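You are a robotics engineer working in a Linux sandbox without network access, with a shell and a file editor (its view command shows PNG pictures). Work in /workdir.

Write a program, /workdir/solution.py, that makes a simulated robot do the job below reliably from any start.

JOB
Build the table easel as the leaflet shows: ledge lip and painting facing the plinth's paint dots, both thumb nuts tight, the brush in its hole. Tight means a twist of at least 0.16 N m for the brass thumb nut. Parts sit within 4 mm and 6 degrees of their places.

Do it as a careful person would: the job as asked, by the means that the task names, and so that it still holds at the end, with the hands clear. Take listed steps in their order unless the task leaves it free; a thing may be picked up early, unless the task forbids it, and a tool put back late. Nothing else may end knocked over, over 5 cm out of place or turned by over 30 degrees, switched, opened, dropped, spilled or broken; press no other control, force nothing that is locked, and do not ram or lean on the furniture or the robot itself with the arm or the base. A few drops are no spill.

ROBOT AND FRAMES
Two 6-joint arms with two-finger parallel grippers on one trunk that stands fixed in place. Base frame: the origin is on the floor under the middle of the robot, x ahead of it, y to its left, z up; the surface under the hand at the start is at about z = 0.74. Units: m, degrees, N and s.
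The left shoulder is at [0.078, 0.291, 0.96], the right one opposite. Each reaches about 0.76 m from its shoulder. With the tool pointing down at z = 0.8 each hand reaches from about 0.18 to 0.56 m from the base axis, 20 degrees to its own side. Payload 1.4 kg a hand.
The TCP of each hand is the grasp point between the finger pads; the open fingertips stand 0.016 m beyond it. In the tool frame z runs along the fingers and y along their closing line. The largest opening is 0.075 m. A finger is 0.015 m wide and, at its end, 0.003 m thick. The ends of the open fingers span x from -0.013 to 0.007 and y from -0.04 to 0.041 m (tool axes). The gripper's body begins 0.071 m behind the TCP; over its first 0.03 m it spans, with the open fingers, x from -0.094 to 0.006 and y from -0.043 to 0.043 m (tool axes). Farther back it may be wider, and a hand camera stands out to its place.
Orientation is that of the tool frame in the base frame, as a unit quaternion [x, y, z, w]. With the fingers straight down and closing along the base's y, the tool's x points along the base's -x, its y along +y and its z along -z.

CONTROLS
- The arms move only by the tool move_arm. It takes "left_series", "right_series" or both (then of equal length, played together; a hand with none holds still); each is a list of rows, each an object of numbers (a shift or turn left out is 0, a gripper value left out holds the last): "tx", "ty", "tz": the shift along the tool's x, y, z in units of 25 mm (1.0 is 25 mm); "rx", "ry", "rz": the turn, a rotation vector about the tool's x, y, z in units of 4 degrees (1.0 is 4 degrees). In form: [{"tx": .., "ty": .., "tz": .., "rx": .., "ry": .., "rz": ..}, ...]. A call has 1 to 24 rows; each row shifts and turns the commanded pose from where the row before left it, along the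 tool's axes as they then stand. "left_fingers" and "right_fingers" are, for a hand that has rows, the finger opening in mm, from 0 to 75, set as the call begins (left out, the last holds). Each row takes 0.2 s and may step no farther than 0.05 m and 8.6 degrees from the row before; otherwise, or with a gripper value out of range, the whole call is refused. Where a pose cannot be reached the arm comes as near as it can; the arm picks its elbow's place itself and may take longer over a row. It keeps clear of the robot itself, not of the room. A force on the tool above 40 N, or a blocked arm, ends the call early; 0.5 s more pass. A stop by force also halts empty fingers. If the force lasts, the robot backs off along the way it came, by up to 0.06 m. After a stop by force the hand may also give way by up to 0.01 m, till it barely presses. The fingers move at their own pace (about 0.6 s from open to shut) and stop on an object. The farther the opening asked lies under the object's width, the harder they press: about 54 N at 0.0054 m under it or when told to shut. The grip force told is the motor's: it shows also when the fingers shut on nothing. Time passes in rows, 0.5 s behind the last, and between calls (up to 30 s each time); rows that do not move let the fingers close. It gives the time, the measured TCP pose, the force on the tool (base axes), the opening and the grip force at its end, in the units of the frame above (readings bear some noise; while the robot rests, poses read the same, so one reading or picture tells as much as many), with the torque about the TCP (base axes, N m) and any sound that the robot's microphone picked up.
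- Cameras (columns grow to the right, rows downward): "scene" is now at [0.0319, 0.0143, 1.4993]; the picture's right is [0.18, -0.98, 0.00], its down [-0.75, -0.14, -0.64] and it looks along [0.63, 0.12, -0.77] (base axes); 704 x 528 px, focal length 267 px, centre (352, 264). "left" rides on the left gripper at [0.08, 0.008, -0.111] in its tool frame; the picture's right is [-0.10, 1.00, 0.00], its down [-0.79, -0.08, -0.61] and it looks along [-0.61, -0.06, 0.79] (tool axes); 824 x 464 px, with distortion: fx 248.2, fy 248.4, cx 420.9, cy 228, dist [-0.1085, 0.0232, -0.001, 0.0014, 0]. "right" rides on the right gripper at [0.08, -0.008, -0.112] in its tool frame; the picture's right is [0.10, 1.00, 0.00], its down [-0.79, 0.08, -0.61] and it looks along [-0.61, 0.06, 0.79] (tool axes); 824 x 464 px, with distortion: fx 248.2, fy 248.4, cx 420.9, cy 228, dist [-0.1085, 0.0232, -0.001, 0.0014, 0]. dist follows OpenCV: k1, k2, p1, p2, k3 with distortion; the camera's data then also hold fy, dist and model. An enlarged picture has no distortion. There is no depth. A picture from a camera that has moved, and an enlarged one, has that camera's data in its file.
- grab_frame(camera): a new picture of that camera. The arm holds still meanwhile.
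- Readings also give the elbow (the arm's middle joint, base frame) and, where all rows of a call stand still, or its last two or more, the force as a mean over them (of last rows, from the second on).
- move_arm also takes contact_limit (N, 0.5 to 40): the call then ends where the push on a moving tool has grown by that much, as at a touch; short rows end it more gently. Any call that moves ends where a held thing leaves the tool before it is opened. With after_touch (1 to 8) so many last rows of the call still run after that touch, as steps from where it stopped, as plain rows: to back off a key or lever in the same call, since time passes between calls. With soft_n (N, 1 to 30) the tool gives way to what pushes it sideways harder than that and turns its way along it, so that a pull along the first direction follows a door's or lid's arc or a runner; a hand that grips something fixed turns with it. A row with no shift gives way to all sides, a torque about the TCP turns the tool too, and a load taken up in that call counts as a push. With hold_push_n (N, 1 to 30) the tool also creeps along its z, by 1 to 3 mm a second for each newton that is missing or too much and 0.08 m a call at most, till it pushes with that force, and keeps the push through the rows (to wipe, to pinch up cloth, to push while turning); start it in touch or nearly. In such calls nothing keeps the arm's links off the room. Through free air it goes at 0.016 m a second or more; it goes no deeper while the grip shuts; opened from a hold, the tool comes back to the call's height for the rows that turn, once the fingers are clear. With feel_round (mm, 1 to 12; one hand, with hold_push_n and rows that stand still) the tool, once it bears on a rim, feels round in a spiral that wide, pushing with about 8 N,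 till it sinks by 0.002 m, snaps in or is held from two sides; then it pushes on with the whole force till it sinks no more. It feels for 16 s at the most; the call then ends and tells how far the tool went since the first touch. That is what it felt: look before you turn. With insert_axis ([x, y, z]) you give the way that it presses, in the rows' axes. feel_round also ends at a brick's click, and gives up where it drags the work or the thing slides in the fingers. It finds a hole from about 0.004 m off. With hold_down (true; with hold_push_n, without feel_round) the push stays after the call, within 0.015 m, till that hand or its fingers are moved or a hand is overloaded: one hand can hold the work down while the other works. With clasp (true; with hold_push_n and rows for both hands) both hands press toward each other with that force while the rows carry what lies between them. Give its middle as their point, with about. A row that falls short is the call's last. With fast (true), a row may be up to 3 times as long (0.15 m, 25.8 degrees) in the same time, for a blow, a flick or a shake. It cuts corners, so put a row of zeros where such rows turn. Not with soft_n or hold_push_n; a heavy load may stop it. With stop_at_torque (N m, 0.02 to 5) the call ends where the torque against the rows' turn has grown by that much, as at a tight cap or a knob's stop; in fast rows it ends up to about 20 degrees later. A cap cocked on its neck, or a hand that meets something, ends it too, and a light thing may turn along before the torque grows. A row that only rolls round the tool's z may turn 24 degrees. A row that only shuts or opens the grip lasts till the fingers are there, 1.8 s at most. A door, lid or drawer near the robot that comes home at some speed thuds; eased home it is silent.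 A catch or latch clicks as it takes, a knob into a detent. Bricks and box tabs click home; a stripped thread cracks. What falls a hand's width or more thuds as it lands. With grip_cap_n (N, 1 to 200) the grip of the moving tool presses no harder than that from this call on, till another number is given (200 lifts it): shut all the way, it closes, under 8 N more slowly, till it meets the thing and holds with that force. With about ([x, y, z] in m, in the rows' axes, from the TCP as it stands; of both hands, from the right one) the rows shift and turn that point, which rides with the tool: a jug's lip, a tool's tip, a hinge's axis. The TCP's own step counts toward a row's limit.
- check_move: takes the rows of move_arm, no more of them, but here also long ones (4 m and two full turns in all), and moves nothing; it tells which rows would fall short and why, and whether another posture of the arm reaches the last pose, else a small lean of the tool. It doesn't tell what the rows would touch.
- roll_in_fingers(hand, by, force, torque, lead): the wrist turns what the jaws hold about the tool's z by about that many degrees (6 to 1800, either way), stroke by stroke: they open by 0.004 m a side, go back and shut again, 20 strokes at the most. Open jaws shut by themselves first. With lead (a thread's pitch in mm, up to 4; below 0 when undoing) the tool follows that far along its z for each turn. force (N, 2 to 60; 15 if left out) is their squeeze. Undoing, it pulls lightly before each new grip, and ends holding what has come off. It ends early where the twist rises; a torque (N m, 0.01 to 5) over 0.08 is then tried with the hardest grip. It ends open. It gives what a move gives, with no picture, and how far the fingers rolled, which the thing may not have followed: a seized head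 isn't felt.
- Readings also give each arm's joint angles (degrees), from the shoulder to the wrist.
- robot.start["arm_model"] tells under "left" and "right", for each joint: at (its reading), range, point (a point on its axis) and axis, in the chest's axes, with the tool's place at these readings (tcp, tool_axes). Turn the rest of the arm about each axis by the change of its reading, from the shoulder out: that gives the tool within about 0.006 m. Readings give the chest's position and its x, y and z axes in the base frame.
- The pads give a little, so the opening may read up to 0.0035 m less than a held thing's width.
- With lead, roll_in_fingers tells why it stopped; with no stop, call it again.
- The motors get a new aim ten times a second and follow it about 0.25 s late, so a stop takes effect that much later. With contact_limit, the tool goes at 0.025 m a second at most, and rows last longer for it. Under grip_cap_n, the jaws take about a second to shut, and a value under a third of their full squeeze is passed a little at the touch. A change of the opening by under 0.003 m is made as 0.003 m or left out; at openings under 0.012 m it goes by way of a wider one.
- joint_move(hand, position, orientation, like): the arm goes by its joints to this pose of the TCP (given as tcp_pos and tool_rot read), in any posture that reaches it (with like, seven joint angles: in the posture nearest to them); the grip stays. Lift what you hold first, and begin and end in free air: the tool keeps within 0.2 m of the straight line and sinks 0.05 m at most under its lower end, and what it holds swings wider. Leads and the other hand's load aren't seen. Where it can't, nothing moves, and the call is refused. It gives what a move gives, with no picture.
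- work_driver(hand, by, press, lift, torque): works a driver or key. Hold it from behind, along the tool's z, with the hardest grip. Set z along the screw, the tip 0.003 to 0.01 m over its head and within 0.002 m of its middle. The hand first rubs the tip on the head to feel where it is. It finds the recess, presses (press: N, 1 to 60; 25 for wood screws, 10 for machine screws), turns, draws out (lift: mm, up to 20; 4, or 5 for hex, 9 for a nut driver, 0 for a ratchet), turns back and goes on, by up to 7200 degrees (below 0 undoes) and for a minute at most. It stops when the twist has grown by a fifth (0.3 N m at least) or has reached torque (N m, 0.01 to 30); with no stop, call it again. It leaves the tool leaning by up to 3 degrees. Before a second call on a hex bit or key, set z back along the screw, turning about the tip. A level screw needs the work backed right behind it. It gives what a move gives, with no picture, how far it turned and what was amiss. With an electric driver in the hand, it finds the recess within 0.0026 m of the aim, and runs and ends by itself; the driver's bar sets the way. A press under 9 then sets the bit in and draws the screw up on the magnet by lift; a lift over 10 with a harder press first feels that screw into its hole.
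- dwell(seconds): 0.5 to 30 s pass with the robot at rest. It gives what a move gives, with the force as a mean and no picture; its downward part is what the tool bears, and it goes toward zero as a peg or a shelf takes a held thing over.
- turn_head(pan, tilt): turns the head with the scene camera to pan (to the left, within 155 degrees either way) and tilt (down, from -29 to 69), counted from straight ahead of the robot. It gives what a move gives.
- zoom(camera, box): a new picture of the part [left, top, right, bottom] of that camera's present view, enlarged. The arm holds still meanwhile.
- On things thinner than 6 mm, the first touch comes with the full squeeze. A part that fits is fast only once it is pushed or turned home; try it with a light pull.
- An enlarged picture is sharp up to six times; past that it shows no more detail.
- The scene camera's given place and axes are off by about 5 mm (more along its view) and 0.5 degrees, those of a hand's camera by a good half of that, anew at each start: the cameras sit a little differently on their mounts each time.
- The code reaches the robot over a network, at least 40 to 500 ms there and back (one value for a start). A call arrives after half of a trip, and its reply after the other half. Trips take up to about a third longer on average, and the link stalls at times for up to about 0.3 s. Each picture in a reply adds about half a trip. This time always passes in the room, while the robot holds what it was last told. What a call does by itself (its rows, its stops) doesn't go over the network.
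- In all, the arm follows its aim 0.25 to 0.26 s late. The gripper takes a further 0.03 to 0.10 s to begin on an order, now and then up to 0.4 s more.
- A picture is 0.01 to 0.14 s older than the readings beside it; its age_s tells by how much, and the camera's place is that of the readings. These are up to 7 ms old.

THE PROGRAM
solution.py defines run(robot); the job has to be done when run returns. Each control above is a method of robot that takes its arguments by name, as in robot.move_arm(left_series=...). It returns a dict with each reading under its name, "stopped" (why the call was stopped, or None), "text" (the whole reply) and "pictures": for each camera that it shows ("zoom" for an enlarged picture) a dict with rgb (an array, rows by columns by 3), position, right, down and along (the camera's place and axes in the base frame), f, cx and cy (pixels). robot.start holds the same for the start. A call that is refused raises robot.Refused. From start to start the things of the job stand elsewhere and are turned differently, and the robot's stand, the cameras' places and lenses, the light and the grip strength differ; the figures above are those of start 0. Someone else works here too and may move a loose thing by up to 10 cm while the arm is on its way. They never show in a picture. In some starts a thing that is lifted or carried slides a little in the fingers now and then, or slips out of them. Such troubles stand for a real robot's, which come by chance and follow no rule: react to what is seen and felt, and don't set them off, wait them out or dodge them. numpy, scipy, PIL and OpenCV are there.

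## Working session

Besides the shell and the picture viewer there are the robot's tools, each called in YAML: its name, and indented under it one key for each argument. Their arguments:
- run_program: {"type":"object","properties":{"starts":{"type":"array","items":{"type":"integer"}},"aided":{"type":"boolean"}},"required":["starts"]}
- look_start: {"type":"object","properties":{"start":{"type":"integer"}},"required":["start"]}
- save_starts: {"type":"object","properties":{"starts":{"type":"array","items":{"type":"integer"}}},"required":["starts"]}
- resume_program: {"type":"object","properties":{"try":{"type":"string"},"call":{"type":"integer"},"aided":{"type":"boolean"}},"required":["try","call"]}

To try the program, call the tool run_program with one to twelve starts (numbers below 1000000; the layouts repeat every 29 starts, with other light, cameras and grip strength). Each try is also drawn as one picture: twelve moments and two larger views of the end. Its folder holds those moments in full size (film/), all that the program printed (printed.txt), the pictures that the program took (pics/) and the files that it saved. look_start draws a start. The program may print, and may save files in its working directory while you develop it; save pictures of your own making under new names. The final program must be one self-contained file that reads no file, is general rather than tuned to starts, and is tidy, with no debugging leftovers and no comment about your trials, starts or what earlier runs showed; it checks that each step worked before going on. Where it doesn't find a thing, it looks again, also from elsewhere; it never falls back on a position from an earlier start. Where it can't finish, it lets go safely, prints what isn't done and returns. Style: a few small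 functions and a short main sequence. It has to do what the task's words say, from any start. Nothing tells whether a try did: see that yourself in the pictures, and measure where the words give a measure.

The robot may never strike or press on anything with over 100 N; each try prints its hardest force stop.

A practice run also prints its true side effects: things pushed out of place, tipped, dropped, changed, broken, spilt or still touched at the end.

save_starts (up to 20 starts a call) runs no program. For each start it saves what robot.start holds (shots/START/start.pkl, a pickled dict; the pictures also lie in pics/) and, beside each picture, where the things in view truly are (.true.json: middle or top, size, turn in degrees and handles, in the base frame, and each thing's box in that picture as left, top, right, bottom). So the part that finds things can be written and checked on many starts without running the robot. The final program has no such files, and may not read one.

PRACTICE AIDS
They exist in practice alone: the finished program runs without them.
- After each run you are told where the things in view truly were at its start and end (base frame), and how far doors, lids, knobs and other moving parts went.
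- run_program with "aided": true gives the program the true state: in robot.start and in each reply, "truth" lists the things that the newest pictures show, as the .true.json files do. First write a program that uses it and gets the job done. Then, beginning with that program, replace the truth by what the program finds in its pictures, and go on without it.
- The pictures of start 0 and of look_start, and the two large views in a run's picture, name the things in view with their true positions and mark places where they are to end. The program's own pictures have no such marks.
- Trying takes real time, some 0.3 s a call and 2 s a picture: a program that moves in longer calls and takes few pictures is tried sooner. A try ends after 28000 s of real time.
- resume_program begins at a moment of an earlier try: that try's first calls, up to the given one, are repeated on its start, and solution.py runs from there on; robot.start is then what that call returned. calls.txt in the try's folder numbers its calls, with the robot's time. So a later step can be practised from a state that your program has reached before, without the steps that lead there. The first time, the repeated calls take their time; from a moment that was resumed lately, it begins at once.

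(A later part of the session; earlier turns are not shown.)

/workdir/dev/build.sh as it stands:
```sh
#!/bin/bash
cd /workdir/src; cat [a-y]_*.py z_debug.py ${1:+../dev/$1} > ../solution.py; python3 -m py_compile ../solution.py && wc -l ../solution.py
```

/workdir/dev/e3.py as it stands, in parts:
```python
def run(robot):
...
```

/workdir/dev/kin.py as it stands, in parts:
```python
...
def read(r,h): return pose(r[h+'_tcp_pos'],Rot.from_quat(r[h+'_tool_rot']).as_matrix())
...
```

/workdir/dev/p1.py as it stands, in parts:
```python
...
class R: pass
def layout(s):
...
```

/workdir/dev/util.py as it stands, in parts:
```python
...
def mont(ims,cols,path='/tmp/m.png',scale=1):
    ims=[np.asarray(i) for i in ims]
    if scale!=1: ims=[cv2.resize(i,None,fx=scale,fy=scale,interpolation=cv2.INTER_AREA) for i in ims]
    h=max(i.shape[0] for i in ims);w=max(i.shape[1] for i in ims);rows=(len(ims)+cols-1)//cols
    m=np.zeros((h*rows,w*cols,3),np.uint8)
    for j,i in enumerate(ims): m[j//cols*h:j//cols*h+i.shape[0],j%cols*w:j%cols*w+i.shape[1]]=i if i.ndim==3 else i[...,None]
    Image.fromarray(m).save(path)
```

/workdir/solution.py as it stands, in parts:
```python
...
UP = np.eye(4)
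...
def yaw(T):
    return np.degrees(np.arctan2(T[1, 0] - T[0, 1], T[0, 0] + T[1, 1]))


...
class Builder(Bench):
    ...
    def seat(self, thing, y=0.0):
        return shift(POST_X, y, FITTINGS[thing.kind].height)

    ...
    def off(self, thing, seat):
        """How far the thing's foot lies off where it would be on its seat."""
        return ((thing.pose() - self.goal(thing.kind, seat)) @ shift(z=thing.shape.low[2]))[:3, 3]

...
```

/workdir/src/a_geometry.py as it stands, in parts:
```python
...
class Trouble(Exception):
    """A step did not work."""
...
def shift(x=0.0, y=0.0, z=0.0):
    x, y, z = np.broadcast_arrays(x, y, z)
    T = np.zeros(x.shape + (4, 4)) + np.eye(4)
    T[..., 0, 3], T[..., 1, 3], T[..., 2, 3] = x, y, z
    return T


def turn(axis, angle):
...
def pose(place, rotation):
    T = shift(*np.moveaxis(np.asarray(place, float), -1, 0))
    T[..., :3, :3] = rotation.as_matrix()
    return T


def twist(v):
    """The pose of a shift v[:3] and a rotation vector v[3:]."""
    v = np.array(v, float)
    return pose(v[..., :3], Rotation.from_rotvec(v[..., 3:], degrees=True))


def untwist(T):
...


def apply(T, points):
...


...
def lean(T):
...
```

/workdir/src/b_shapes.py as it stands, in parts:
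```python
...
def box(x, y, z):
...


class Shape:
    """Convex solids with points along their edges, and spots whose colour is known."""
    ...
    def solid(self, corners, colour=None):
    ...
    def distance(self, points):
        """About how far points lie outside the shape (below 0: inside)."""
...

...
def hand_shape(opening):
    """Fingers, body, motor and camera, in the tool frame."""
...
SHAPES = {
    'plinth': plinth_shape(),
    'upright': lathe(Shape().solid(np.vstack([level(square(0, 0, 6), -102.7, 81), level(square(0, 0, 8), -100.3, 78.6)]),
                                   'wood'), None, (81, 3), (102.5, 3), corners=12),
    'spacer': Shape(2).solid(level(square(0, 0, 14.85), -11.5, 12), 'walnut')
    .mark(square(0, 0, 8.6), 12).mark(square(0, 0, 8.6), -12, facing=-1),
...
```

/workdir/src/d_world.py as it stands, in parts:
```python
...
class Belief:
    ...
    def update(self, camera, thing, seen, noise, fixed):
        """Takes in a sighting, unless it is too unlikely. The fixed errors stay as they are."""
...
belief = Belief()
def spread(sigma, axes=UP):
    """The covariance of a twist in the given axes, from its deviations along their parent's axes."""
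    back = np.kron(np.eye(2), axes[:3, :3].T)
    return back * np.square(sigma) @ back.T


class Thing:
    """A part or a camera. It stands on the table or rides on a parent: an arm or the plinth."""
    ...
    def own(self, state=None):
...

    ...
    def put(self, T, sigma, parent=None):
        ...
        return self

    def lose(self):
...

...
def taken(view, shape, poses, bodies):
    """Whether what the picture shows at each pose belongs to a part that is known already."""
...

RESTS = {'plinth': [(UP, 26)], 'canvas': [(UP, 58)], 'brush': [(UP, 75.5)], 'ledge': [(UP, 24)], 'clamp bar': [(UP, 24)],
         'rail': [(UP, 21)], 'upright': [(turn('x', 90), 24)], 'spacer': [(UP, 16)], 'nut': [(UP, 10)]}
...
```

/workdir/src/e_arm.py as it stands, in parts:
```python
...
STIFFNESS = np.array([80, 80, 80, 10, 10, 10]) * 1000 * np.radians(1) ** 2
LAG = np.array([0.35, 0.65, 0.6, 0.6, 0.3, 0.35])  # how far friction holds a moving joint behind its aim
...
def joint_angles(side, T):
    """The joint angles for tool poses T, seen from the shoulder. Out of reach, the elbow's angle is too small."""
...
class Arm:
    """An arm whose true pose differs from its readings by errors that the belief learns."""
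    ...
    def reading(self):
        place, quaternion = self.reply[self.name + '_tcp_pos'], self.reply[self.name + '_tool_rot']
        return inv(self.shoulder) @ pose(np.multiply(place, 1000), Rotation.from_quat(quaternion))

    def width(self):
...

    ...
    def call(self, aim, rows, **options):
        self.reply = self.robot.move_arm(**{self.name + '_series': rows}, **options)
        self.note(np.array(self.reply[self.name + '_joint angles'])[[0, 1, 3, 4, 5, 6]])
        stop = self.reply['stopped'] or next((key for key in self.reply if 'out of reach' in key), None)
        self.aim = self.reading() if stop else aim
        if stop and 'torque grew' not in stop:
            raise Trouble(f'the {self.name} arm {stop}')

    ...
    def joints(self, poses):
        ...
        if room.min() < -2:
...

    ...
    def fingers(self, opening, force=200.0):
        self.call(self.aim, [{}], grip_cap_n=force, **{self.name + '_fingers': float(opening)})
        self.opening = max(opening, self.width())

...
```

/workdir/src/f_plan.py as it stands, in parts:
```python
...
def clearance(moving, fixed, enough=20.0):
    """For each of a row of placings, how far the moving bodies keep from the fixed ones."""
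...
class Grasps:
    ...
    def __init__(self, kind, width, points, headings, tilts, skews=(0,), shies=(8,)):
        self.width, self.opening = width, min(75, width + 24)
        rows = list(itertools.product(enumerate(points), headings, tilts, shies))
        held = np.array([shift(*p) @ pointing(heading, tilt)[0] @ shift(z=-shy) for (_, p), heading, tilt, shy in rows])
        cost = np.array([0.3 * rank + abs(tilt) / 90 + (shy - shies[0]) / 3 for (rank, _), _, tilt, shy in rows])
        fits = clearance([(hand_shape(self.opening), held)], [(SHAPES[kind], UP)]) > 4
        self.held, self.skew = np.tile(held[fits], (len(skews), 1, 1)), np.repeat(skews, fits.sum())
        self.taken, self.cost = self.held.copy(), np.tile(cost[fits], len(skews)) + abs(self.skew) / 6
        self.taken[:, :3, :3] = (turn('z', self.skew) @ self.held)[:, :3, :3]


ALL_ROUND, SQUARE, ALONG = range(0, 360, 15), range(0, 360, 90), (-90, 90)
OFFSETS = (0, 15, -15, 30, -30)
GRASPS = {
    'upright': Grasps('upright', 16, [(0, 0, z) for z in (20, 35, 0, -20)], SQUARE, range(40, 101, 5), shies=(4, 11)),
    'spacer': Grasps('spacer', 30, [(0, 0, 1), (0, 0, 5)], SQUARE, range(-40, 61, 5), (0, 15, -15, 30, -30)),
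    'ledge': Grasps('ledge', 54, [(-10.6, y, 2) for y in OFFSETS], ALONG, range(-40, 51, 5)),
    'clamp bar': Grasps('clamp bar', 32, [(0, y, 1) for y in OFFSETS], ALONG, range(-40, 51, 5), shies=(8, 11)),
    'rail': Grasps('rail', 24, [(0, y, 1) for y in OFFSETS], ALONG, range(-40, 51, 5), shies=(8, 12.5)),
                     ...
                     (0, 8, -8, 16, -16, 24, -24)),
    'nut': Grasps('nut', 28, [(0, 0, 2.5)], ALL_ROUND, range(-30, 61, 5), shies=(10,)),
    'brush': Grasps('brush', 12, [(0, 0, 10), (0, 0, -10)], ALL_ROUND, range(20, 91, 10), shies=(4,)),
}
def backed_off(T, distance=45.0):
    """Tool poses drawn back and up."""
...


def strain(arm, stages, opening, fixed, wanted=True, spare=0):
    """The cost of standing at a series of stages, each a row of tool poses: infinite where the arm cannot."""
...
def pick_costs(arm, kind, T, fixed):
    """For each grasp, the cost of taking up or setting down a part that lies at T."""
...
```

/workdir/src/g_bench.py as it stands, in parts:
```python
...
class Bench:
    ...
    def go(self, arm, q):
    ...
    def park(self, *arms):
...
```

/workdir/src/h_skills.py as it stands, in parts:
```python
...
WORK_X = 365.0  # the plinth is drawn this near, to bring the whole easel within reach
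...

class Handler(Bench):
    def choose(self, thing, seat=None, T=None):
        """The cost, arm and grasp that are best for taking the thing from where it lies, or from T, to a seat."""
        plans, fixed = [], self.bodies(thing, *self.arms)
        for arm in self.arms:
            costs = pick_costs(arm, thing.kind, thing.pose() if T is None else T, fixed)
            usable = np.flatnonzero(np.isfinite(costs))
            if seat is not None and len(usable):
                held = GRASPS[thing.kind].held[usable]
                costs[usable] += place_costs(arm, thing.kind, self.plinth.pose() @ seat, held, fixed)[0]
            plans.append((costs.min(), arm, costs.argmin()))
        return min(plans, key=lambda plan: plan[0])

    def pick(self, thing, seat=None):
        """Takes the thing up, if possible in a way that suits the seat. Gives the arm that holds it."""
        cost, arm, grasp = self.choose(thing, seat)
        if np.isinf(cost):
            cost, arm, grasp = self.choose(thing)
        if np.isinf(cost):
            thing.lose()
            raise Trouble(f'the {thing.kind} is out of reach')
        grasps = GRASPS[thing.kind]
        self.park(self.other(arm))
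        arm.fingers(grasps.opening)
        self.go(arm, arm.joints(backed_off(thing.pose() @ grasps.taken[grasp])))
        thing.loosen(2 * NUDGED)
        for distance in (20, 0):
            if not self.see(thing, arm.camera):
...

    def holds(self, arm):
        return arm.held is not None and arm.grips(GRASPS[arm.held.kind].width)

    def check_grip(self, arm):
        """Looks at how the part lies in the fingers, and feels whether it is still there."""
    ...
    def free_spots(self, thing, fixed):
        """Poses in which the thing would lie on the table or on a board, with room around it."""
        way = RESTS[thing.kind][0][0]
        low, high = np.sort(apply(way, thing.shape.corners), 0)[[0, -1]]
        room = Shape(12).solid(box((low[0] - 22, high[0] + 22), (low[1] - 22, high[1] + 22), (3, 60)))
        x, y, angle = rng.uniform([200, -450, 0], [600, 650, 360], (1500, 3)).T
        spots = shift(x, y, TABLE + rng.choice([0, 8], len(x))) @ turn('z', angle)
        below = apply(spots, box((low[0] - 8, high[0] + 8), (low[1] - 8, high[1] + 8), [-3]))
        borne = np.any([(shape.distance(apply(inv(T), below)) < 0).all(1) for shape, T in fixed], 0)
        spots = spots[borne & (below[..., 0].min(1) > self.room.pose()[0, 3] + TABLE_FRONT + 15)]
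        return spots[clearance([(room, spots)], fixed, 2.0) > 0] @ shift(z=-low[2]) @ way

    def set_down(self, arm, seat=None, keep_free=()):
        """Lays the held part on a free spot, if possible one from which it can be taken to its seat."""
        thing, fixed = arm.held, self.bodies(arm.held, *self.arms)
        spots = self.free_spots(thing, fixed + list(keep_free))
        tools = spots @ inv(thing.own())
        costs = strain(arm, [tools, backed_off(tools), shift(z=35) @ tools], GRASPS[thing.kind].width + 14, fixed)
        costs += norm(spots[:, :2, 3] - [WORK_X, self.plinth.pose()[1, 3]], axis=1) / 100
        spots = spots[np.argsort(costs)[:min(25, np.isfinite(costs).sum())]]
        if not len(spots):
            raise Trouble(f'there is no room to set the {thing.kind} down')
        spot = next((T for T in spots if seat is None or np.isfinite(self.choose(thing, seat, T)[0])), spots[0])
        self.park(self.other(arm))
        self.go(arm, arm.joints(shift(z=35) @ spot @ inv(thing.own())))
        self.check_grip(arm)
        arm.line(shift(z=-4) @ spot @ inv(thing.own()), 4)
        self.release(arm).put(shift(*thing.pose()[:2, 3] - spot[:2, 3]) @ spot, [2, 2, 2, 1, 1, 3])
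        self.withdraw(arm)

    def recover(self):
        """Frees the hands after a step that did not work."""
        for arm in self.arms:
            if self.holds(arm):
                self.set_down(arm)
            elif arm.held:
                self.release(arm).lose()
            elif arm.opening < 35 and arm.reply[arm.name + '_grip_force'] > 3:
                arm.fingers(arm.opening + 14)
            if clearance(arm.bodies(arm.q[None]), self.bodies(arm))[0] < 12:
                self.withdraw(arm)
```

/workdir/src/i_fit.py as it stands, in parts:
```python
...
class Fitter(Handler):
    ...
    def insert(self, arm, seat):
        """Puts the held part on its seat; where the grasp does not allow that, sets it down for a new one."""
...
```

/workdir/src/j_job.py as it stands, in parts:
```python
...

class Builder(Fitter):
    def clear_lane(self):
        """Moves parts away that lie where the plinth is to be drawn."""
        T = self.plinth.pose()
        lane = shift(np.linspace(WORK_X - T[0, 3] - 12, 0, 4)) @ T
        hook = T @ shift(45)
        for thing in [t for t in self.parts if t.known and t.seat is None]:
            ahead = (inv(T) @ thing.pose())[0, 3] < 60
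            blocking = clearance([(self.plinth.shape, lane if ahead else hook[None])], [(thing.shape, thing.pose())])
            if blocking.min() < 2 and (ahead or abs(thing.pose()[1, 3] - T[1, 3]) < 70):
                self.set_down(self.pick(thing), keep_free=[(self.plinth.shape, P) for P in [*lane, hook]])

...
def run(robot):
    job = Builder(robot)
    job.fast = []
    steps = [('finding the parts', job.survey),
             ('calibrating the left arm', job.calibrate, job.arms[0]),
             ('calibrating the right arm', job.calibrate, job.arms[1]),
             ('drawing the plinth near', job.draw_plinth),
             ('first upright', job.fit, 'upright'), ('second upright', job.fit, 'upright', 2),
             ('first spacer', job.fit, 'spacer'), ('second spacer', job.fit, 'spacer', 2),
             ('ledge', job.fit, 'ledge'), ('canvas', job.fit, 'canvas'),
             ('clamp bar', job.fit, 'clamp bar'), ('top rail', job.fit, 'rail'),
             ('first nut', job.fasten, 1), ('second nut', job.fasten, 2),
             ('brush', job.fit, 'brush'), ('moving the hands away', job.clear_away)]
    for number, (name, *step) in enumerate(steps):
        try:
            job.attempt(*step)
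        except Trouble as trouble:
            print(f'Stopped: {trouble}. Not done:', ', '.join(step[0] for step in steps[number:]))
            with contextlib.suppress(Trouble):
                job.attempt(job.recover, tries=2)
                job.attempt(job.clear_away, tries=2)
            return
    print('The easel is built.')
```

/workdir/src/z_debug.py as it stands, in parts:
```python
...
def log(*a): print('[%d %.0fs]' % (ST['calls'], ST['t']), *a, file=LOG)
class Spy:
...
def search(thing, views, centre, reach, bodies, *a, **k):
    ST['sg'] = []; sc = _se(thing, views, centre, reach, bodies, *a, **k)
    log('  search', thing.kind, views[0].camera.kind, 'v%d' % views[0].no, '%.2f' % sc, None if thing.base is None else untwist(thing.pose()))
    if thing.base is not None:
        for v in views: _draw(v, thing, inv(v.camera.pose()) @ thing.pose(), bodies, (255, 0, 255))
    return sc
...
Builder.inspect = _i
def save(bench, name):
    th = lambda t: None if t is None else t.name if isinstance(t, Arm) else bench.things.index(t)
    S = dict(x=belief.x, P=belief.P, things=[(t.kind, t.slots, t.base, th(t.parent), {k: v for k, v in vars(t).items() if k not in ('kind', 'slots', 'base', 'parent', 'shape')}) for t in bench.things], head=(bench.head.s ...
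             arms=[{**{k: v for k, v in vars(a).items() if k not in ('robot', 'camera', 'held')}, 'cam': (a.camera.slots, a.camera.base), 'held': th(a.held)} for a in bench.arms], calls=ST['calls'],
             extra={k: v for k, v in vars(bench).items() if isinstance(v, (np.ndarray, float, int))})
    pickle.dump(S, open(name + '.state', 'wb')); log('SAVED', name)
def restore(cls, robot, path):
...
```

```bash
cd /workdir/dev; sed -i 's/\[a-f\]_\*/[a-y]_*/' off.py; cat > mock.py <<'E'
from p1 import *
import off,traceback
class Mock:
    class Refused(Exception): pass
    def __init__(s,S): s.start=S;s.t=0;s.w={'left':75,'right':75};s.turned=0
    def move_arm(s,**k):
        name='left' if 'left_series' in k else 'right';arm=s.job.arms[name=='right'];T=arm.aim;rows=k[name+'_series'];assert 0<len(rows)<=24
        y0=yaw(T@turn('y',180))
        for r in rows: T=T@twist(np.array([r.get(a,0) for a in ('tx','ty','tz','rx','ry','rz')])*([25]*3+[4]*3))
        s.t+=.2*len(rows)+.9;q=joint_angles(arm.side,T);q=q-LAG*np.tanh((q-arm.q)/2)*0;T=arm.shoulder@T
        f=k.get(name+'_fingers')
        if f==0:
            t=min([t for t in s.job.parts if t.known],key=lambda t:t.shape.distance(apply(inv(t.pose()),(T@shift(z=8))[None,:3,3]))[0]);f=GRASPS[t.kind].width
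        if f is not None: s.w[name]=f
        if s.w[name]==28 and not arm.held: s.turned+=(y0-yaw(T@turn('y',180))+90)%360-90
        return {'stopped':None,name+'_joint angles':list(np.insert(q,2,0)),name+'_tcp_pos':T[:3,3]/1000,name+'_tool_rot':Rotation.from_matrix(T[:3,:3]).as_quat(),name+'_width':s.w[name]/1000,name+'_grip_force':0,name+'_moment':[0,0,.06+max(0,s.turned-600)*.0075]}
off.LAG[:]=0;off.STIFFNESS[:]=1e9
class B(Builder):
    def look(s,*a,**k): return None
    def observe(s,*a,**k): return True
    def calibrate(s,a): pass
    def locate(s,t):
        if not hasattr(t,'real'): t.real=shift(450,s.plinth.pose()[1,3]-170,750)
        s.out('?'+t.kind);return t.put(t.real,np.zeros(6))
    def survey(s):
        s.park(*s.arms)
        for k,T in s.W:
            t=next((t for t in [s.plinth,s.room]+s.parts if t.kind==k and not t.known),None) or Thing(k)
            if k!='deck': t.put(T,np.zeros(6));t.real=T
            if t not in s.things and k!='deck': s.things.append(t)
    def out(s,x): s.line+=' '+x
    def pick(s,t,seat=None):
        c,a,g=s.choose(t,seat);s.out('%s:%s%.1f'%(t.kind[:2],a.name[0].upper(),c));return super().pick(t,seat)
    def set_down(s,a,*b,**k):
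        t=a.held;super().set_down(a,*b,**k);t.real=t.pose();s.out('down(%d,%d)'%tuple(t.pose()[:2,3]))
    def watch(s,*a,**k):
        r=super().watch(*a,**k)
        if not r: s.out('NOWATCH')
        return r
    def plan_strokes(s,c):
        r=super().plan_strokes(c);s.robot.turned=0;s.out('[%s %d %d]'%(r[0].name[0],r[1],np.ptp(r[2])));return r
    def attempt(s,step,*a,tries=7):
        def st(*a):
            try: return step(*a)
            except Trouble as e: s.out('<%s>'%e);raise
        return super().attempt(st,*a,tries=4)
for n in map(int,sys.argv[1:]):
    S,W=layout(n);belief.__init__();r=Mock(S);t0=time.process_time()
    def mk(robot):
        j=r.job=B(robot);j.W=W;j.line='';return j
    off.Builder=mk
    try: off.run(r)
    except Exception: traceback.print_exc()
    print(n,[T for k,T in W if k=='plinth'][0][:2,3],r.job.line,'| %ds cpu %d'%(r.t,time.process_time()-t0),flush=True)
E
export OMP_NUM_THREADS=1 OPENBLAS_NUM_THREADS=1; timeout 500 python3 mock.py 15 0
```

```text
The easel is built.
15 [475.  45.]  up:R0.8 up:R0.9 sp:L1.9 sp:R2.6 le:L2.0 ca:L3.7 cl:L0.2 ra:L0.2 nu:R0.5 [r 13 165] nu:R1.4 [l 13 165] br:R0.2 | 714s cpu 21
The easel is built.
0 [475. 145.]  sp:L0.0 down(375,629) nu:L0.1 down(461,619) up:R0.8 up:R0.8 sp:L4.2 sp:R4.8 le:L2.7 ca:Linf down(488,100) ca:L0.1 cl:L0.1 ra:L0.1 nu:L0.1 [l 13 165] nu:R0.5 [l 13 165] br:R0.2 | 810s cpu 25
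```

```bash
cd /workdir/dev; export OMP_NUM_THREADS=1 OPENBLAS_NUM_THREADS=1; (timeout 560 python3 mock.py 1 2 3 4 5 6 7 8 9 > /tmp/o1 2>&1 &  timeout 560 python3 mock.py 10 11 12 13 14 16 17 18 19 > /tmp/o2 2>&1; wait); cat /tmp/o1 /tmp/o2 | grep -v "is built" | cut -c1-420
```

```text
1 [475.  -5.]  sp:L0.0 down(401,492) up:R0.8 up:R0.8 sp:R1.7 sp:L1.7 le:L2.1 ca:L3.2 cl:L0.2 ra:L0.2 nu:R0.3 [r 13 165] nu:R1.2 [l 13 165] br:R0.2 | 755s cpu 26
Stopped: the nut is out of reach. Not done: second nut, brush, moving the hands away
2 [425.  95.]  up:R0.8 up:R2.3 sp:L3.6 sp:R4.8 le:L5.1 ca:L0.3 cl:L0.2 ra:L0.1 nu:R0.5 [l 13 142] nu:Linf <the nut is out of reach> ?nut nu:Linf <the nut is out of reach> ?nut nu:Linf <the nut is out of reach> ?nut nu:Linf <the nut is out of reach> | 547s cpu 15
3 [475.  -5.]  sp:L0.0 down(381,196) up:R0.8 up:R0.8 sp:R2.8 sp:L2.9 le:L2.1 ca:L3.1 cl:L0.2 ra:L0.2 nu:R0.7 [r 13 165] nu:R1.4 [l 13 165] br:R0.2 | 750s cpu 21
4 [425. 145.]  up:R0.8 up:R0.8 sp:L2.3 sp:L4.3 le:L2.8 ca:L0.4 cl:L0.1 ra:L0.1 nu:L0.2 [l 13 165] nu:R0.7 [l 13 165] br:R0.2 | 724s cpu 23
5 [475.  -5.]  up:R0.8 up:R0.8 sp:R1.7 sp:R4.8 le:L2.1 ca:L3.6 cl:L0.2 ra:L0.2 nu:L1.2 [r 13 165] nu:R1.4 [l 13 165] br:R0.2 | 697s cpu 18
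Stopped: the nut is out of reach. Not done: second nut, brush, moving the hands away
6 [425.  95.]  up:R0.8 up:R0.8 sp:L4.8 sp:R4.8 le:L2.8 ca:L0.1 cl:L0.2 ra:L0.1 nu:R0.5 [l 13 142] nu:Linf <the nut is out of reach> ?nut nu:Linf <the nut is out of reach> ?nut nu:Linf <the nut is out of reach> ?nut nu:Linf <the nut is out of reach> | 545s cpu 16
Stopped: the nut is out of reach. Not done: second nut, brush, moving the hands away
7 [525.  95.]  sp:L0.0 down(353,564) up:R0.8 up:R0.8 sp:L1.6 sp:R4.8 le:L8.1 ca:Linf down(508,147) ca:L2.9 cl:L0.2 ra:L0.1 nu:R1.5 [l 13 142] nu:Linf <the nut is out of reach> ?nut nu:Linf <the nut is out of reach> ?nut nu:Linf <the nut is out of reach> ?nut nu:Linf <the nut is out of reach> | 604s cpu 20
8 [475.  -5.]  up:R0.8 up:R0.8 sp:R1.7 sp:R8.8 le:L2.3 ca:L4.4 cl:L0.2 ra:L0.2 nu:R0.9 [r 13 165] nu:R1.4 [l 13 165] br:R0.2 | 705s cpu 20
9 [375. 145.]  up:R1.5 up:R3.2 sp:R4.8 sp:L6.8 le:L3.4 ca:L0.1 cl:L0.1 ra:L0.1 nu:R0.5 [l 13 165] nu:R2.4 [l 13 165] br:R0.2 | 713s cpu 23
10 [425.  95.]  up:R0.8 up:R0.8 sp:L1.7 sp:L3.6 le:L2.2 ca:L0.1 cl:L0.2 ra:L0.1 nu:R0.5 [l 13 142] nu:L1.4 [l 13 165] br:R0.2 | 717s cpu 22
11 [375. 195.]  up:R0.8 up:R2.2 sp:L2.1 sp:L3.6 le:L2.3 ca:L0.1 cl:L0.1 ra:L0.1 nu:R1.4 [l 13 165] nu:L1.6 [l 13 165] br:R0.2 NOWATCH | 674s cpu 20
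12 [425.  95.]  up:R0.8 up:R1.9 sp:R5.4 sp:L5.5 le:L2.3 ca:L0.1 cl:L0.2 ra:L0.1 nu:L0.2 [l 13 165] nu:R0.5 [l 13 142] br:R0.2 | 708s cpu 19
13 [525.  45.]  up:R0.8 up:R0.8 sp:R3.5 sp:R4.8 le:L2.0 ca:Linf down(499,28) ca:L1.5 cl:L0.2 ra:L0.2 nu:R0.5 [l 13 165] nu:R1.1 [r 13 165] br:R0.3 | 753s cpu 21
14 [425.  45.]  sp:R0.0 down(234,120) nu:L0.1 down(330,531) up:R0.8 up:R1.8 NOWATCH sp:L1.7 sp:R3.2 le:L2.0 ca:L0.1 cl:L1.9 ra:L0.2 nu:L0.2 [l 13 165] nu:R0.7 [r 13 165] br:R0.2 | 767s cpu 24
16 [475.  45.]  up:R0.8 up:R0.8 sp:R3.0 sp:L4.5 le:L4.1 ca:L1.5 cl:L0.2 ra:L0.2 nu:L0.3 [l 13 165] nu:R1.2 [r 13 165] br:R0.2 | 707s cpu 25
17 [375.  -5.]  up:R0.8 up:R1.1 sp:R1.7 sp:R5.0 le:R3.9 ca:L0.1 cl:L0.3 ra:L0.2 nu:R0.4 [r 13 165] nu:R0.5 [l 13 165] br:R0.2 | 692s cpu 26
18 [375.  95.]  up:R0.8 up:R4.8 sp:L4.5 sp:L3.6 le:L10.2 ca:L0.1 cl:L0.2 ra:L0.2 nu:L0.3 [l 13 165] nu:R0.4 [l 13 127] br:R0.2 | 690s cpu 24
19 [375.  45.]  up:R0.8 up:R1.9 NOWATCH sp:L1.8 sp:R2.8 le:Linf down(526,37) le:L3.5 ca:L0.1 cl:L0.2 ra:L0.2 nu:R0.8 [r 13 150] nu:R1.4 [l 13 165] br:R0.2 | 729s cpu 24
```

```bash
cd /workdir/dev; cat > p2.py <<'E'
from p1 import *
for s in range(20):
    S,W=layout(s);belief.__init__();r=R();r.start=S;arms=[Arm(r,h) for h in('left','right')]
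    g=lambda k:[T for a,T in W if a==k]
    line='%d pl %s br %s'%(s,g('plinth')[0][:2,3],g('brush')[0][:2,3] if g('brush') else None)
    for T in g('nut'):
        fixed=[(SHAPES[k],P) for k,P in W if k in ('room','deck','leaflet','brush','upright board','bar board')]
        c=[pick_costs(a,'nut',T,fixed) for a in arms];c0=[pick_costs(a,'nut',T,fixed[:0]) for a in arms]
        line+=' | nut %s n=%s free=%s'%(T[:3,3].round(),[int(np.isfinite(x).sum()) for x in c],[int(np.isfinite(x).sum()) for x in c0])
    print(line)
E
python3 p2.py; cat > /tmp/b.py <<'E'
import sys;sys.path.insert(0,'/workdir/dev')
from util import *
mont([Image.open(f'/workdir/shots/{s}/pics/'+[os.path.basename(f) for f in glob.glob(f'/workdir/shots/{s}/pics/*scene.png')][0]).convert('RGB').crop((330,200,560,400)).resize((690,600),Image.BICUBIC) for s in (2,6,7)],3,scale=.8)
E
python3 /tmp/b.py
```

```text
0 pl [475. 145.] br [ 566. -239.] | nut [337.  46. 747.] n=[231, 199] free=[270, 244] | nut [ 602. -174.  755.] n=[0, 31] free=[2, 89]
1 pl [475.  -5.] br [ 575. -365.] | nut [ 455. -151.  747.] n=[17, 121] free=[50, 253] | nut [ 662. -326.  747.] n=[0, 12] free=[0, 49]
2 pl [425.  95.] br [ 537. -278.] | nut [ 764. -216.  747.] n=[0, 0] free=[0, 4] | nut [ 529. -198.  755.] n=[4, 123] free=[12, 216]
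3 pl [475.  -5.] br [ 575. -365.] | nut [ 589. -118.  747.] n=[5, 62] free=[16, 85] | nut [ 666. -351.  747.] n=[0, 6] free=[0, 46]
4 pl [425. 145.] br [ 525. -215.] | nut [ 267. -161.  755.] n=[96, 145] free=[190, 194] | nut [ 623. -210.  747.] n=[0, 31] free=[0, 76]
5 pl [475.  -5.] br [ 575. -365.] | nut [623. 130. 747.] n=[38, 0] free=[62, 4] | nut [ 674. -279.  747.] n=[0, 15] free=[0, 42]
6 pl [425.  95.] br [ 525. -265.] | nut [554. -32. 747.] n=[34, 58] free=[51, 84] | nut [ 572. -283.  752.] n=[0, 0] free=[0, 176]
7 pl [525.  95.] br [ 625. -265.] | nut [506. -66. 749.] n=[7, 7] free=[71, 194] | nut [ 674. -282.  749.] n=[0, 0] free=[0, 42]
8 pl [475.  -5.] br [ 575. -365.] | nut [ 547. -169.  752.] n=[0, 21] free=[15, 190] | nut [ 667. -345.  747.] n=[0, 8] free=[0, 47]
9 pl [375. 145.] br [ 475. -215.] | nut [644. -85. 747.] n=[0, 1] free=[7, 40] | nut [ 551. -198.  747.] n=[0, 118] free=[7, 201]
10 pl [425.  95.] br [ 517. -321.] | nut [541. -85. 747.] n=[25, 111] free=[41, 139] | nut [ 598. -272.  747.] n=[0, 47] free=[0, 110]
11 pl [375. 195.] br [ 475. -165.] | nut [630. -62. 747.] n=[0, 7] free=[15, 40] | nut [ 557. -130.  747.] n=[3, 80] free=[21, 140]
12 pl [425.  95.] br [ 520. -279.] | nut [ 249. -197.  755.] n=[52, 72] free=[122, 93] | nut [ 612. -209.  747.] n=[0, 46] free=[0, 90]
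13 pl [525.  45.] br [ 625. -315.] | nut [ 662. -144.  755.] n=[0, 25] free=[0, 40] | nut [ 642. -225.  755.] n=[0, 31] free=[0, 61]
14 pl [425.  45.] br [ 525. -315.] | nut [281.  10. 747.] n=[175, 165] free=[270, 266] | nut [ 563. -285.  755.] n=[0, 20] free=[0, 191]
15 pl [475.  45.] br [ 575. -315.] | nut [ 480. -109.  747.] n=[10, 53] free=[59, 236] | nut [ 661. -290.  747.] n=[0, 7] free=[0, 51]
16 pl [475.  45.] br [ 575. -315.] | nut [ 317. -133.  755.] n=[143, 229] free=[191, 277] | nut [ 651. -248.  747.] n=[0, 18] free=[0, 53]
17 pl [375.  -5.] br [ 475. -365.] | nut [ 231. -299.  755.] n=[12, 38] free=[37, 41] | nut [ 574. -314.  747.] n=[0, 121] free=[0, 176]
18 pl [375.  95.] br [ 469. -284.] | nut [218. -22. 747.] n=[39, 42] free=[272, 278] | nut [ 573. -213.  747.] n=[0, 116] free=[0, 163]
19 pl [375.  45.] br [ 475. -315.] | nut [ 524. -356.  749.] n=[0, 4] free=[0, 232] | nut [ 571. -290.  747.] n=[0, 123] free=[0, 182]
```

View /tmp/m.png

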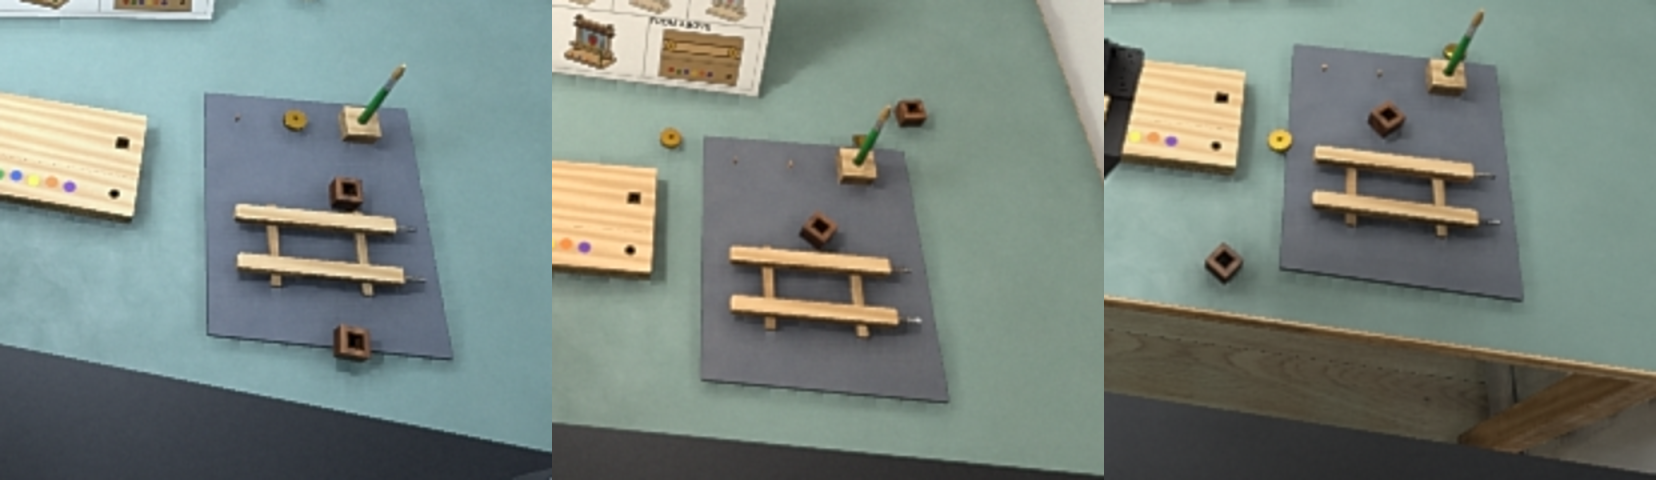

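```bash
cd /workdir; cat > dev/ed.py <<'E'
def sub(f,a,b,n=1):
    f='/workdir/src/'+f;s=open(f).read(); assert a in s,(f,a); open(f,'w').write(s.replace(a,b,n))
def span(f,a,b,new):
    f='/workdir/src/'+f;s=open(f).read();i=s.index(a);j=s.index(b,i) if b else len(s);open(f,'w').write(s[:i]+new+s[j:])
E
cd dev; python3 - <<'E'
from ed import *
sub('d_world.py',"'brush': [(UP, 75.5)]","'brush': [(UP, 75.5), (turn('x', 90), 8)]")
sub('f_plan.py',"self.width, self.opening = width, min(75, width + 24)","self.width, self.opening = width, min(75, width + 20)")
sub('f_plan.py',"""        self.taken[:, :3, :3] = (turn('z', self.skew) @ self.held)[:, :3, :3]
""","""        self.taken[:, :3, :3] = (turn('z', self.skew) @ self.held)[:, :3, :3]
        lying = RESTS[kind][-1][0]
        lowest = apply(lying @ self.held, hand_shape(width).corners)[..., 2].min(1)
        self.undercut = np.maximum(0, apply(lying, SHAPES[kind].corners)[:, 2].min() - lowest)
""")
sub('f_plan.py',"range(20, 91, 10), shies=(4,))","range(20, 91, 10), shies=(4, 11.5))")
sub('f_plan.py',"range(-30, 61, 5), shies=(10,))","range(-30, 56, 5), shies=(10, 13))")
sub('h_skills.py',"""            if seat is not None and len(usable):""","""            if seat is None:
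                costs += GRASPS[thing.kind].undercut
            elif len(usable):""")
sub('h_skills.py',"""        if np.isinf(cost):
            thing.lose()
            raise Trouble(f'the {thing.kind} is out of reach')
""","""        if np.isinf(cost):
            self.make_room(thing)
            return self.pick(thing, seat)
""")
sub('h_skills.py',"""    def holds(self, arm):""","""    def make_room(self, thing):
        \"\"\"Moves away the loose part that keeps the hands from the thing.\"\"\"
        for other in self.parts:
            if other.known and other.seat is None and 0 < norm((other.pose() - thing.pose())[:3, 3]) < 200:
                other.known = False
                helps = np.isfinite(self.choose(thing)[0])
                other.known = True
                if helps and np.isfinite(self.choose(other)[0]):
                    return self.set_down(self.pick(other), keep_free=[(room_for(thing.shape, UP, 70), thing.pose())])
        thing.lose()
        raise Trouble(f'the {thing.kind} is out of reach')

    def holds(self, arm):""")
span('h_skills.py',"        way = RESTS[thing.kind][0][0]","        x, y, angle","""        way = RESTS[thing.kind][-1][0]
        low, high = np.sort(apply(way, thing.shape.corners), 0)[[0, -1]]
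""")
sub('h_skills.py',"""        return spots[clearance([(room, spots)], fixed, 2.0) > 0] @ shift(z=-low[2]) @ way
""","""        return spots[clearance([(room_for(thing.shape, way, 18), spots)], fixed, 2.0) > 0] @ shift(z=-low[2]) @ way
""")
sub('h_skills.py',"""class Handler(Bench):
""","""def room_for(shape, way, margin):
    low, high = np.sort(apply(way, shape.corners), 0)[[0, -1]] + [[-margin], [margin]]
    return Shape(12).solid(box((low[0], high[0]), (low[1], high[1]), (3, 60)))


class Handler(Bench):
""")
sub('h_skills.py',"""        tools = spots @ inv(thing.own())
        costs = strain(arm, [tools, backed_off(tools), shift(z=35) @ tools], GRASPS[thing.kind].width + 14, fixed)
        costs += norm(spots[:, :2, 3] - [WORK_X, self.plinth.pose()[1, 3]], axis=1) / 100
        spots = spots[np.argsort(costs)[:min(25, np.isfinite(costs).sum())]]
        if not len(spots):
            raise Trouble(f'there is no room to set the {thing.kind} down')
        spot = next((T for T in spots if seat is None or np.isfinite(self.choose(thing, seat, T)[0])), spots[0])
""","""        tools = spots @ inv(thing.own())
        gaps = np.maximum(0, 1.5 + apply(spots, thing.shape.corners)[..., 2].min(1)
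                          - apply(tools, hand_shape(GRASPS[thing.kind].width).corners)[..., 2].min(1))
        tools = shift(z=gaps) @ tools
        costs = strain(arm, [tools, backed_off(tools), shift(z=35) @ tools], GRASPS[thing.kind].width + 14, fixed)
        costs += norm(spots[:, :2, 3] - [WORK_X, self.plinth.pose()[1, 3]], axis=1) / 100
        ranked = np.argsort(costs)[:min(25, np.isfinite(costs).sum())]
        if not len(ranked):
            raise Trouble(f'there is no room to set the {thing.kind} down')
        best = next((i for i in ranked if seat is None or np.isfinite(self.choose(thing, seat, spots[i])[0])), ranked[0])
        spot = spots[best]
""")
sub('h_skills.py',"""        self.go(arm, arm.joints(shift(z=35) @ spot @ inv(thing.own())))
        self.check_grip(arm)
        arm.line(shift(z=-4) @ spot""","""        self.go(arm, arm.joints(shift(z=35) @ tools[best]))
        self.check_grip(arm)
        arm.line(shift(z=gaps[best] - 4) @ spot""")
sub('j_job.py',"""class Builder(Fitter):
""","""class Builder(Fitter):
    fast = ()  # the nuts that are tight

""")
sub('j_job.py',"    job.fast = []\n","")
span('z_debug.py',"def save(bench",'def save(bench',"""def _wrap(cls, name, before=None, after=None):
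    f = getattr(cls, name)
    def g(self, *a, **k):
        if before: before(self, *a, **k)
        r = f(self, *a, **k)
        if after: after(self, r, *a, **k)
        return r
    setattr(cls, name, g)
_wrap(Builder, 'choose', after=lambda s, r, t, seat=None, T=None: T is None and log('  choose', t.kind, t.pose()[:3, 3], None if seat is None else seat[1, 3], '%.1f' % r[0], r[1].name, 'tilt %d skew %d' % (180 - lean(GRASPS[t.kind].held[r[2]]), GRASPS[t.kind].skew[r[2]])))
_wrap(Builder, 'pick', after=lambda s, r, t, *a, **k: log('PICKED', t.kind, r.name, 'w %.1f' % r.width(), untwist(inv(t.own()))[:3]))
_wrap(Builder, 'set_down', lambda s, a, *b, **k: ST.update(sd=a.held), lambda s, r, *a, **k: log('SETDOWN', ST['sd'].kind, untwist(ST['sd'].pose())))
_wrap(Builder, 'confirm', after=lambda s, r, a, t: log('SEATED', t.kind, t.own()[:3, 3], untwist(inv(t.seat) @ t.own())))
_wrap(Builder, 'plan_strokes', after=lambda s, r, c: log('STROKES', r[0].name, r[1], r[2][[0, -1]]))
_wrap(Builder, 'stroke', lambda s, a, g, h, rd: ST.update(n=len(rd), e=(a.pose() - g(h[0])[0])[:3, 3]), lambda s, r, a, g, h, rd: log('  stroke', r, ST['e'], (a.pose() - g(h[0])[0])[:3, 3], ' '.join('%.2f' % v for v in rd[ST['n']:])))
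_wrap(Builder, 'calibrate', after=lambda s, r, a: log('CAL', a.name, belief.x[a.slots][:15], s.plinth.pose()[:3, 3]))
_wrap(Builder, 'draw_plinth', after=lambda s, r: log('PLINTH', untwist(s.plinth.pose())))
_at = Builder.attempt
def _a(self, step, *a, **k):
    ST['step'] = ST.get('step', -1) + 1
    if ST['step'] < ST.get('skip', 0): return
    if ST['step'] > ST.get('last', 99): return
    if ST['step']: save(self, 's%d' % ST['step'])
    log('STEP', ST['step'], step.__name__, [x for x in a if not isinstance(x, Arm)], 'cpu %d' % time.process_time())
    return _at(self, step, *a, **k)
Builder.attempt = _a
def _ti(self, *a):
    Exception.__init__(self, *a); log('TROUBLE', *a, [f.name for f in traceback.extract_stack()[-7:-1] if f.name not in ('g', '_a')]); ST.setdefault('troubles', []).append(str(a[0])[:50])
Trouble.__init__ = _ti
def main(robot, state=None, last=99):
    global Builder
    robot = Spy(robot); ST['last'] = last
    if state:
        b = restore(Builder, robot, state); ST['skip'] = int(state.split('/s')[-1].split('.')[0]); Builder = lambda robot: b
    try: _run(robot)
    except Exception: log(traceback.format_exc()); print('EXC')
    log('END cpu %d' % time.process_time()); print(len(ST.get('troubles', [])), 'troubles')
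_run = run
""")
sub('z_debug.py',"None if thing.base is None else untwist(thing.pose()))\n    if thing.base is not None:","untwist(thing.pose()) if thing.known else None)\n    if thing.known:")
sub('z_debug.py',"extra={k: v for k, v in vars(bench).items() if isinstance(v, (np.ndarray, float, int))})","extra={k: v for k, v in vars(bench).items() if isinstance(v, (np.ndarray, float, int))}, fast=[th(t) for t in bench.fast])")
sub('z_debug.py',"    return b","    b.room = next(t for t in b.things if t.kind == 'room'); b.fast = [b.things[i] for i in S['fast']]\n    return b")
sub('z_debug.py',"log('SAVED', name)","log('SAVED', name) if name[0] != 's' else 0")
E
echo "def run(robot): main(robot)" > e4.py; export OMP_NUM_THREADS=1 OPENBLAS_NUM_THREADS=1; (timeout 560 python3 mock.py 6 > /tmp/o1 2>&1 &  timeout 560 python3 mock.py 7 > /tmp/o2 2>&1; wait); cat /tmp/o1 /tmp/o2 | cut -c1-420; ./build.sh e4.py; free -m
```

```text
The easel is built.
6 [425.  95.]  up:R0.8 up:R0.8 sp:L4.8 sp:R4.8 le:L2.8 ca:L0.1 cl:L0.2 ra:L0.1 nu:L1.2 [l 13 165] nu:R1.8 [l 13 142] br:R0.2 | 701s cpu 20
Stopped: there is no room to set the brush down. Not done: second nut, brush, moving the hands away
7 [525.  95.]  sp:L0.0 down(365,285) up:R0.8 up:R0.8 sp:L1.7 sp:R4.8 le:L8.1 ca:Linf down(509,139) ca:L0.1 cl:L0.2 ra:L0.1 nu:L1.4 [l 13 142] nu:Linf br:R6.0 <there is no room to set the brush down> <there is no room to set the brush down> | 587s cpu 22
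1711 ../solution.py
               total        used        free      shared  buff/cache   available
Mem:            3984         353        3524          13         327        3630
Swap:              0           0           0
```

```bash
cd /workdir; ls; ls src dev runs | head -100; wc -l src/*.py solution.py; cat dev/build.sh dev/lg
```

```text
__pycache__
dev
pics
runs
shots
solution.py
src
start0
dev:
armx.py
build.sh
cal.pkl
dims.py
e1.py
e2.py
e3.py
e4.py
ed.py
exp1.py
exp2.py
exp3.py
exp4.py
kin.py
lg
m.py
mock.py
off.py
p1.py
p2.py
t.py
t2.py
t3.py
util.py
v1.py
v2.py
v3.py
v4.py
v5.py
v6.py
v7.py
v8.py
vis0.py
z.py

runs:
001_start0
003_start0
004_start0
005_start1
005_start4
005_start6
006_start0
007_start11
007_start13
007_start14
007_start15
007_start18
007_start19
007_start2
007_start3
007_start5
007_start6
007_start7
007_start8
008_start0
008_start15
008_start6
009_start0
009_start15
009_start6
010_start0
011_start0
012_start0
013_start15
014_start15
015_start15
016_start15
017_start15
018_start15
019_start15
020_start15
021_start15
022_start15
023_start15
024_start15
025_start15
026_start15
027_start15
028_start15

src:
a_geometry.py
b_shapes.py
c_vision.py
d_world.py
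e_arm.py
f_plan.py
g_bench.py
h_skills.py
i_fit.py
j_job.py
z_debug.py
    92 src/a_geometry.py
   169 src/b_shapes.py
   166 src/c_vision.py
   190 src/d_world.py
   177 src/e_arm.py
   144 src/f_plan.py
   184 src/g_bench.py
   151 src/h_skills.py
   138 src/i_fit.py
   185 src/j_job.py
   114 src/z_debug.py
  1711 solution.py
  3421 total
#!/bin/bash
cd /workdir/src; cat [a-y]_*.py z_debug.py ${1:+../dev/$1} > ../solution.py; python3 -m py_compile ../solution.py && wc -l ../solution.py
#!/bin/bash
# compact log: lg RUN [pattern to drop]
f=$(ls -d /workdir/runs/$1* | head -1)/log.txt; grep -v "obs.* OK \|${2:-zzzz}" $f | cut -c1-170
```

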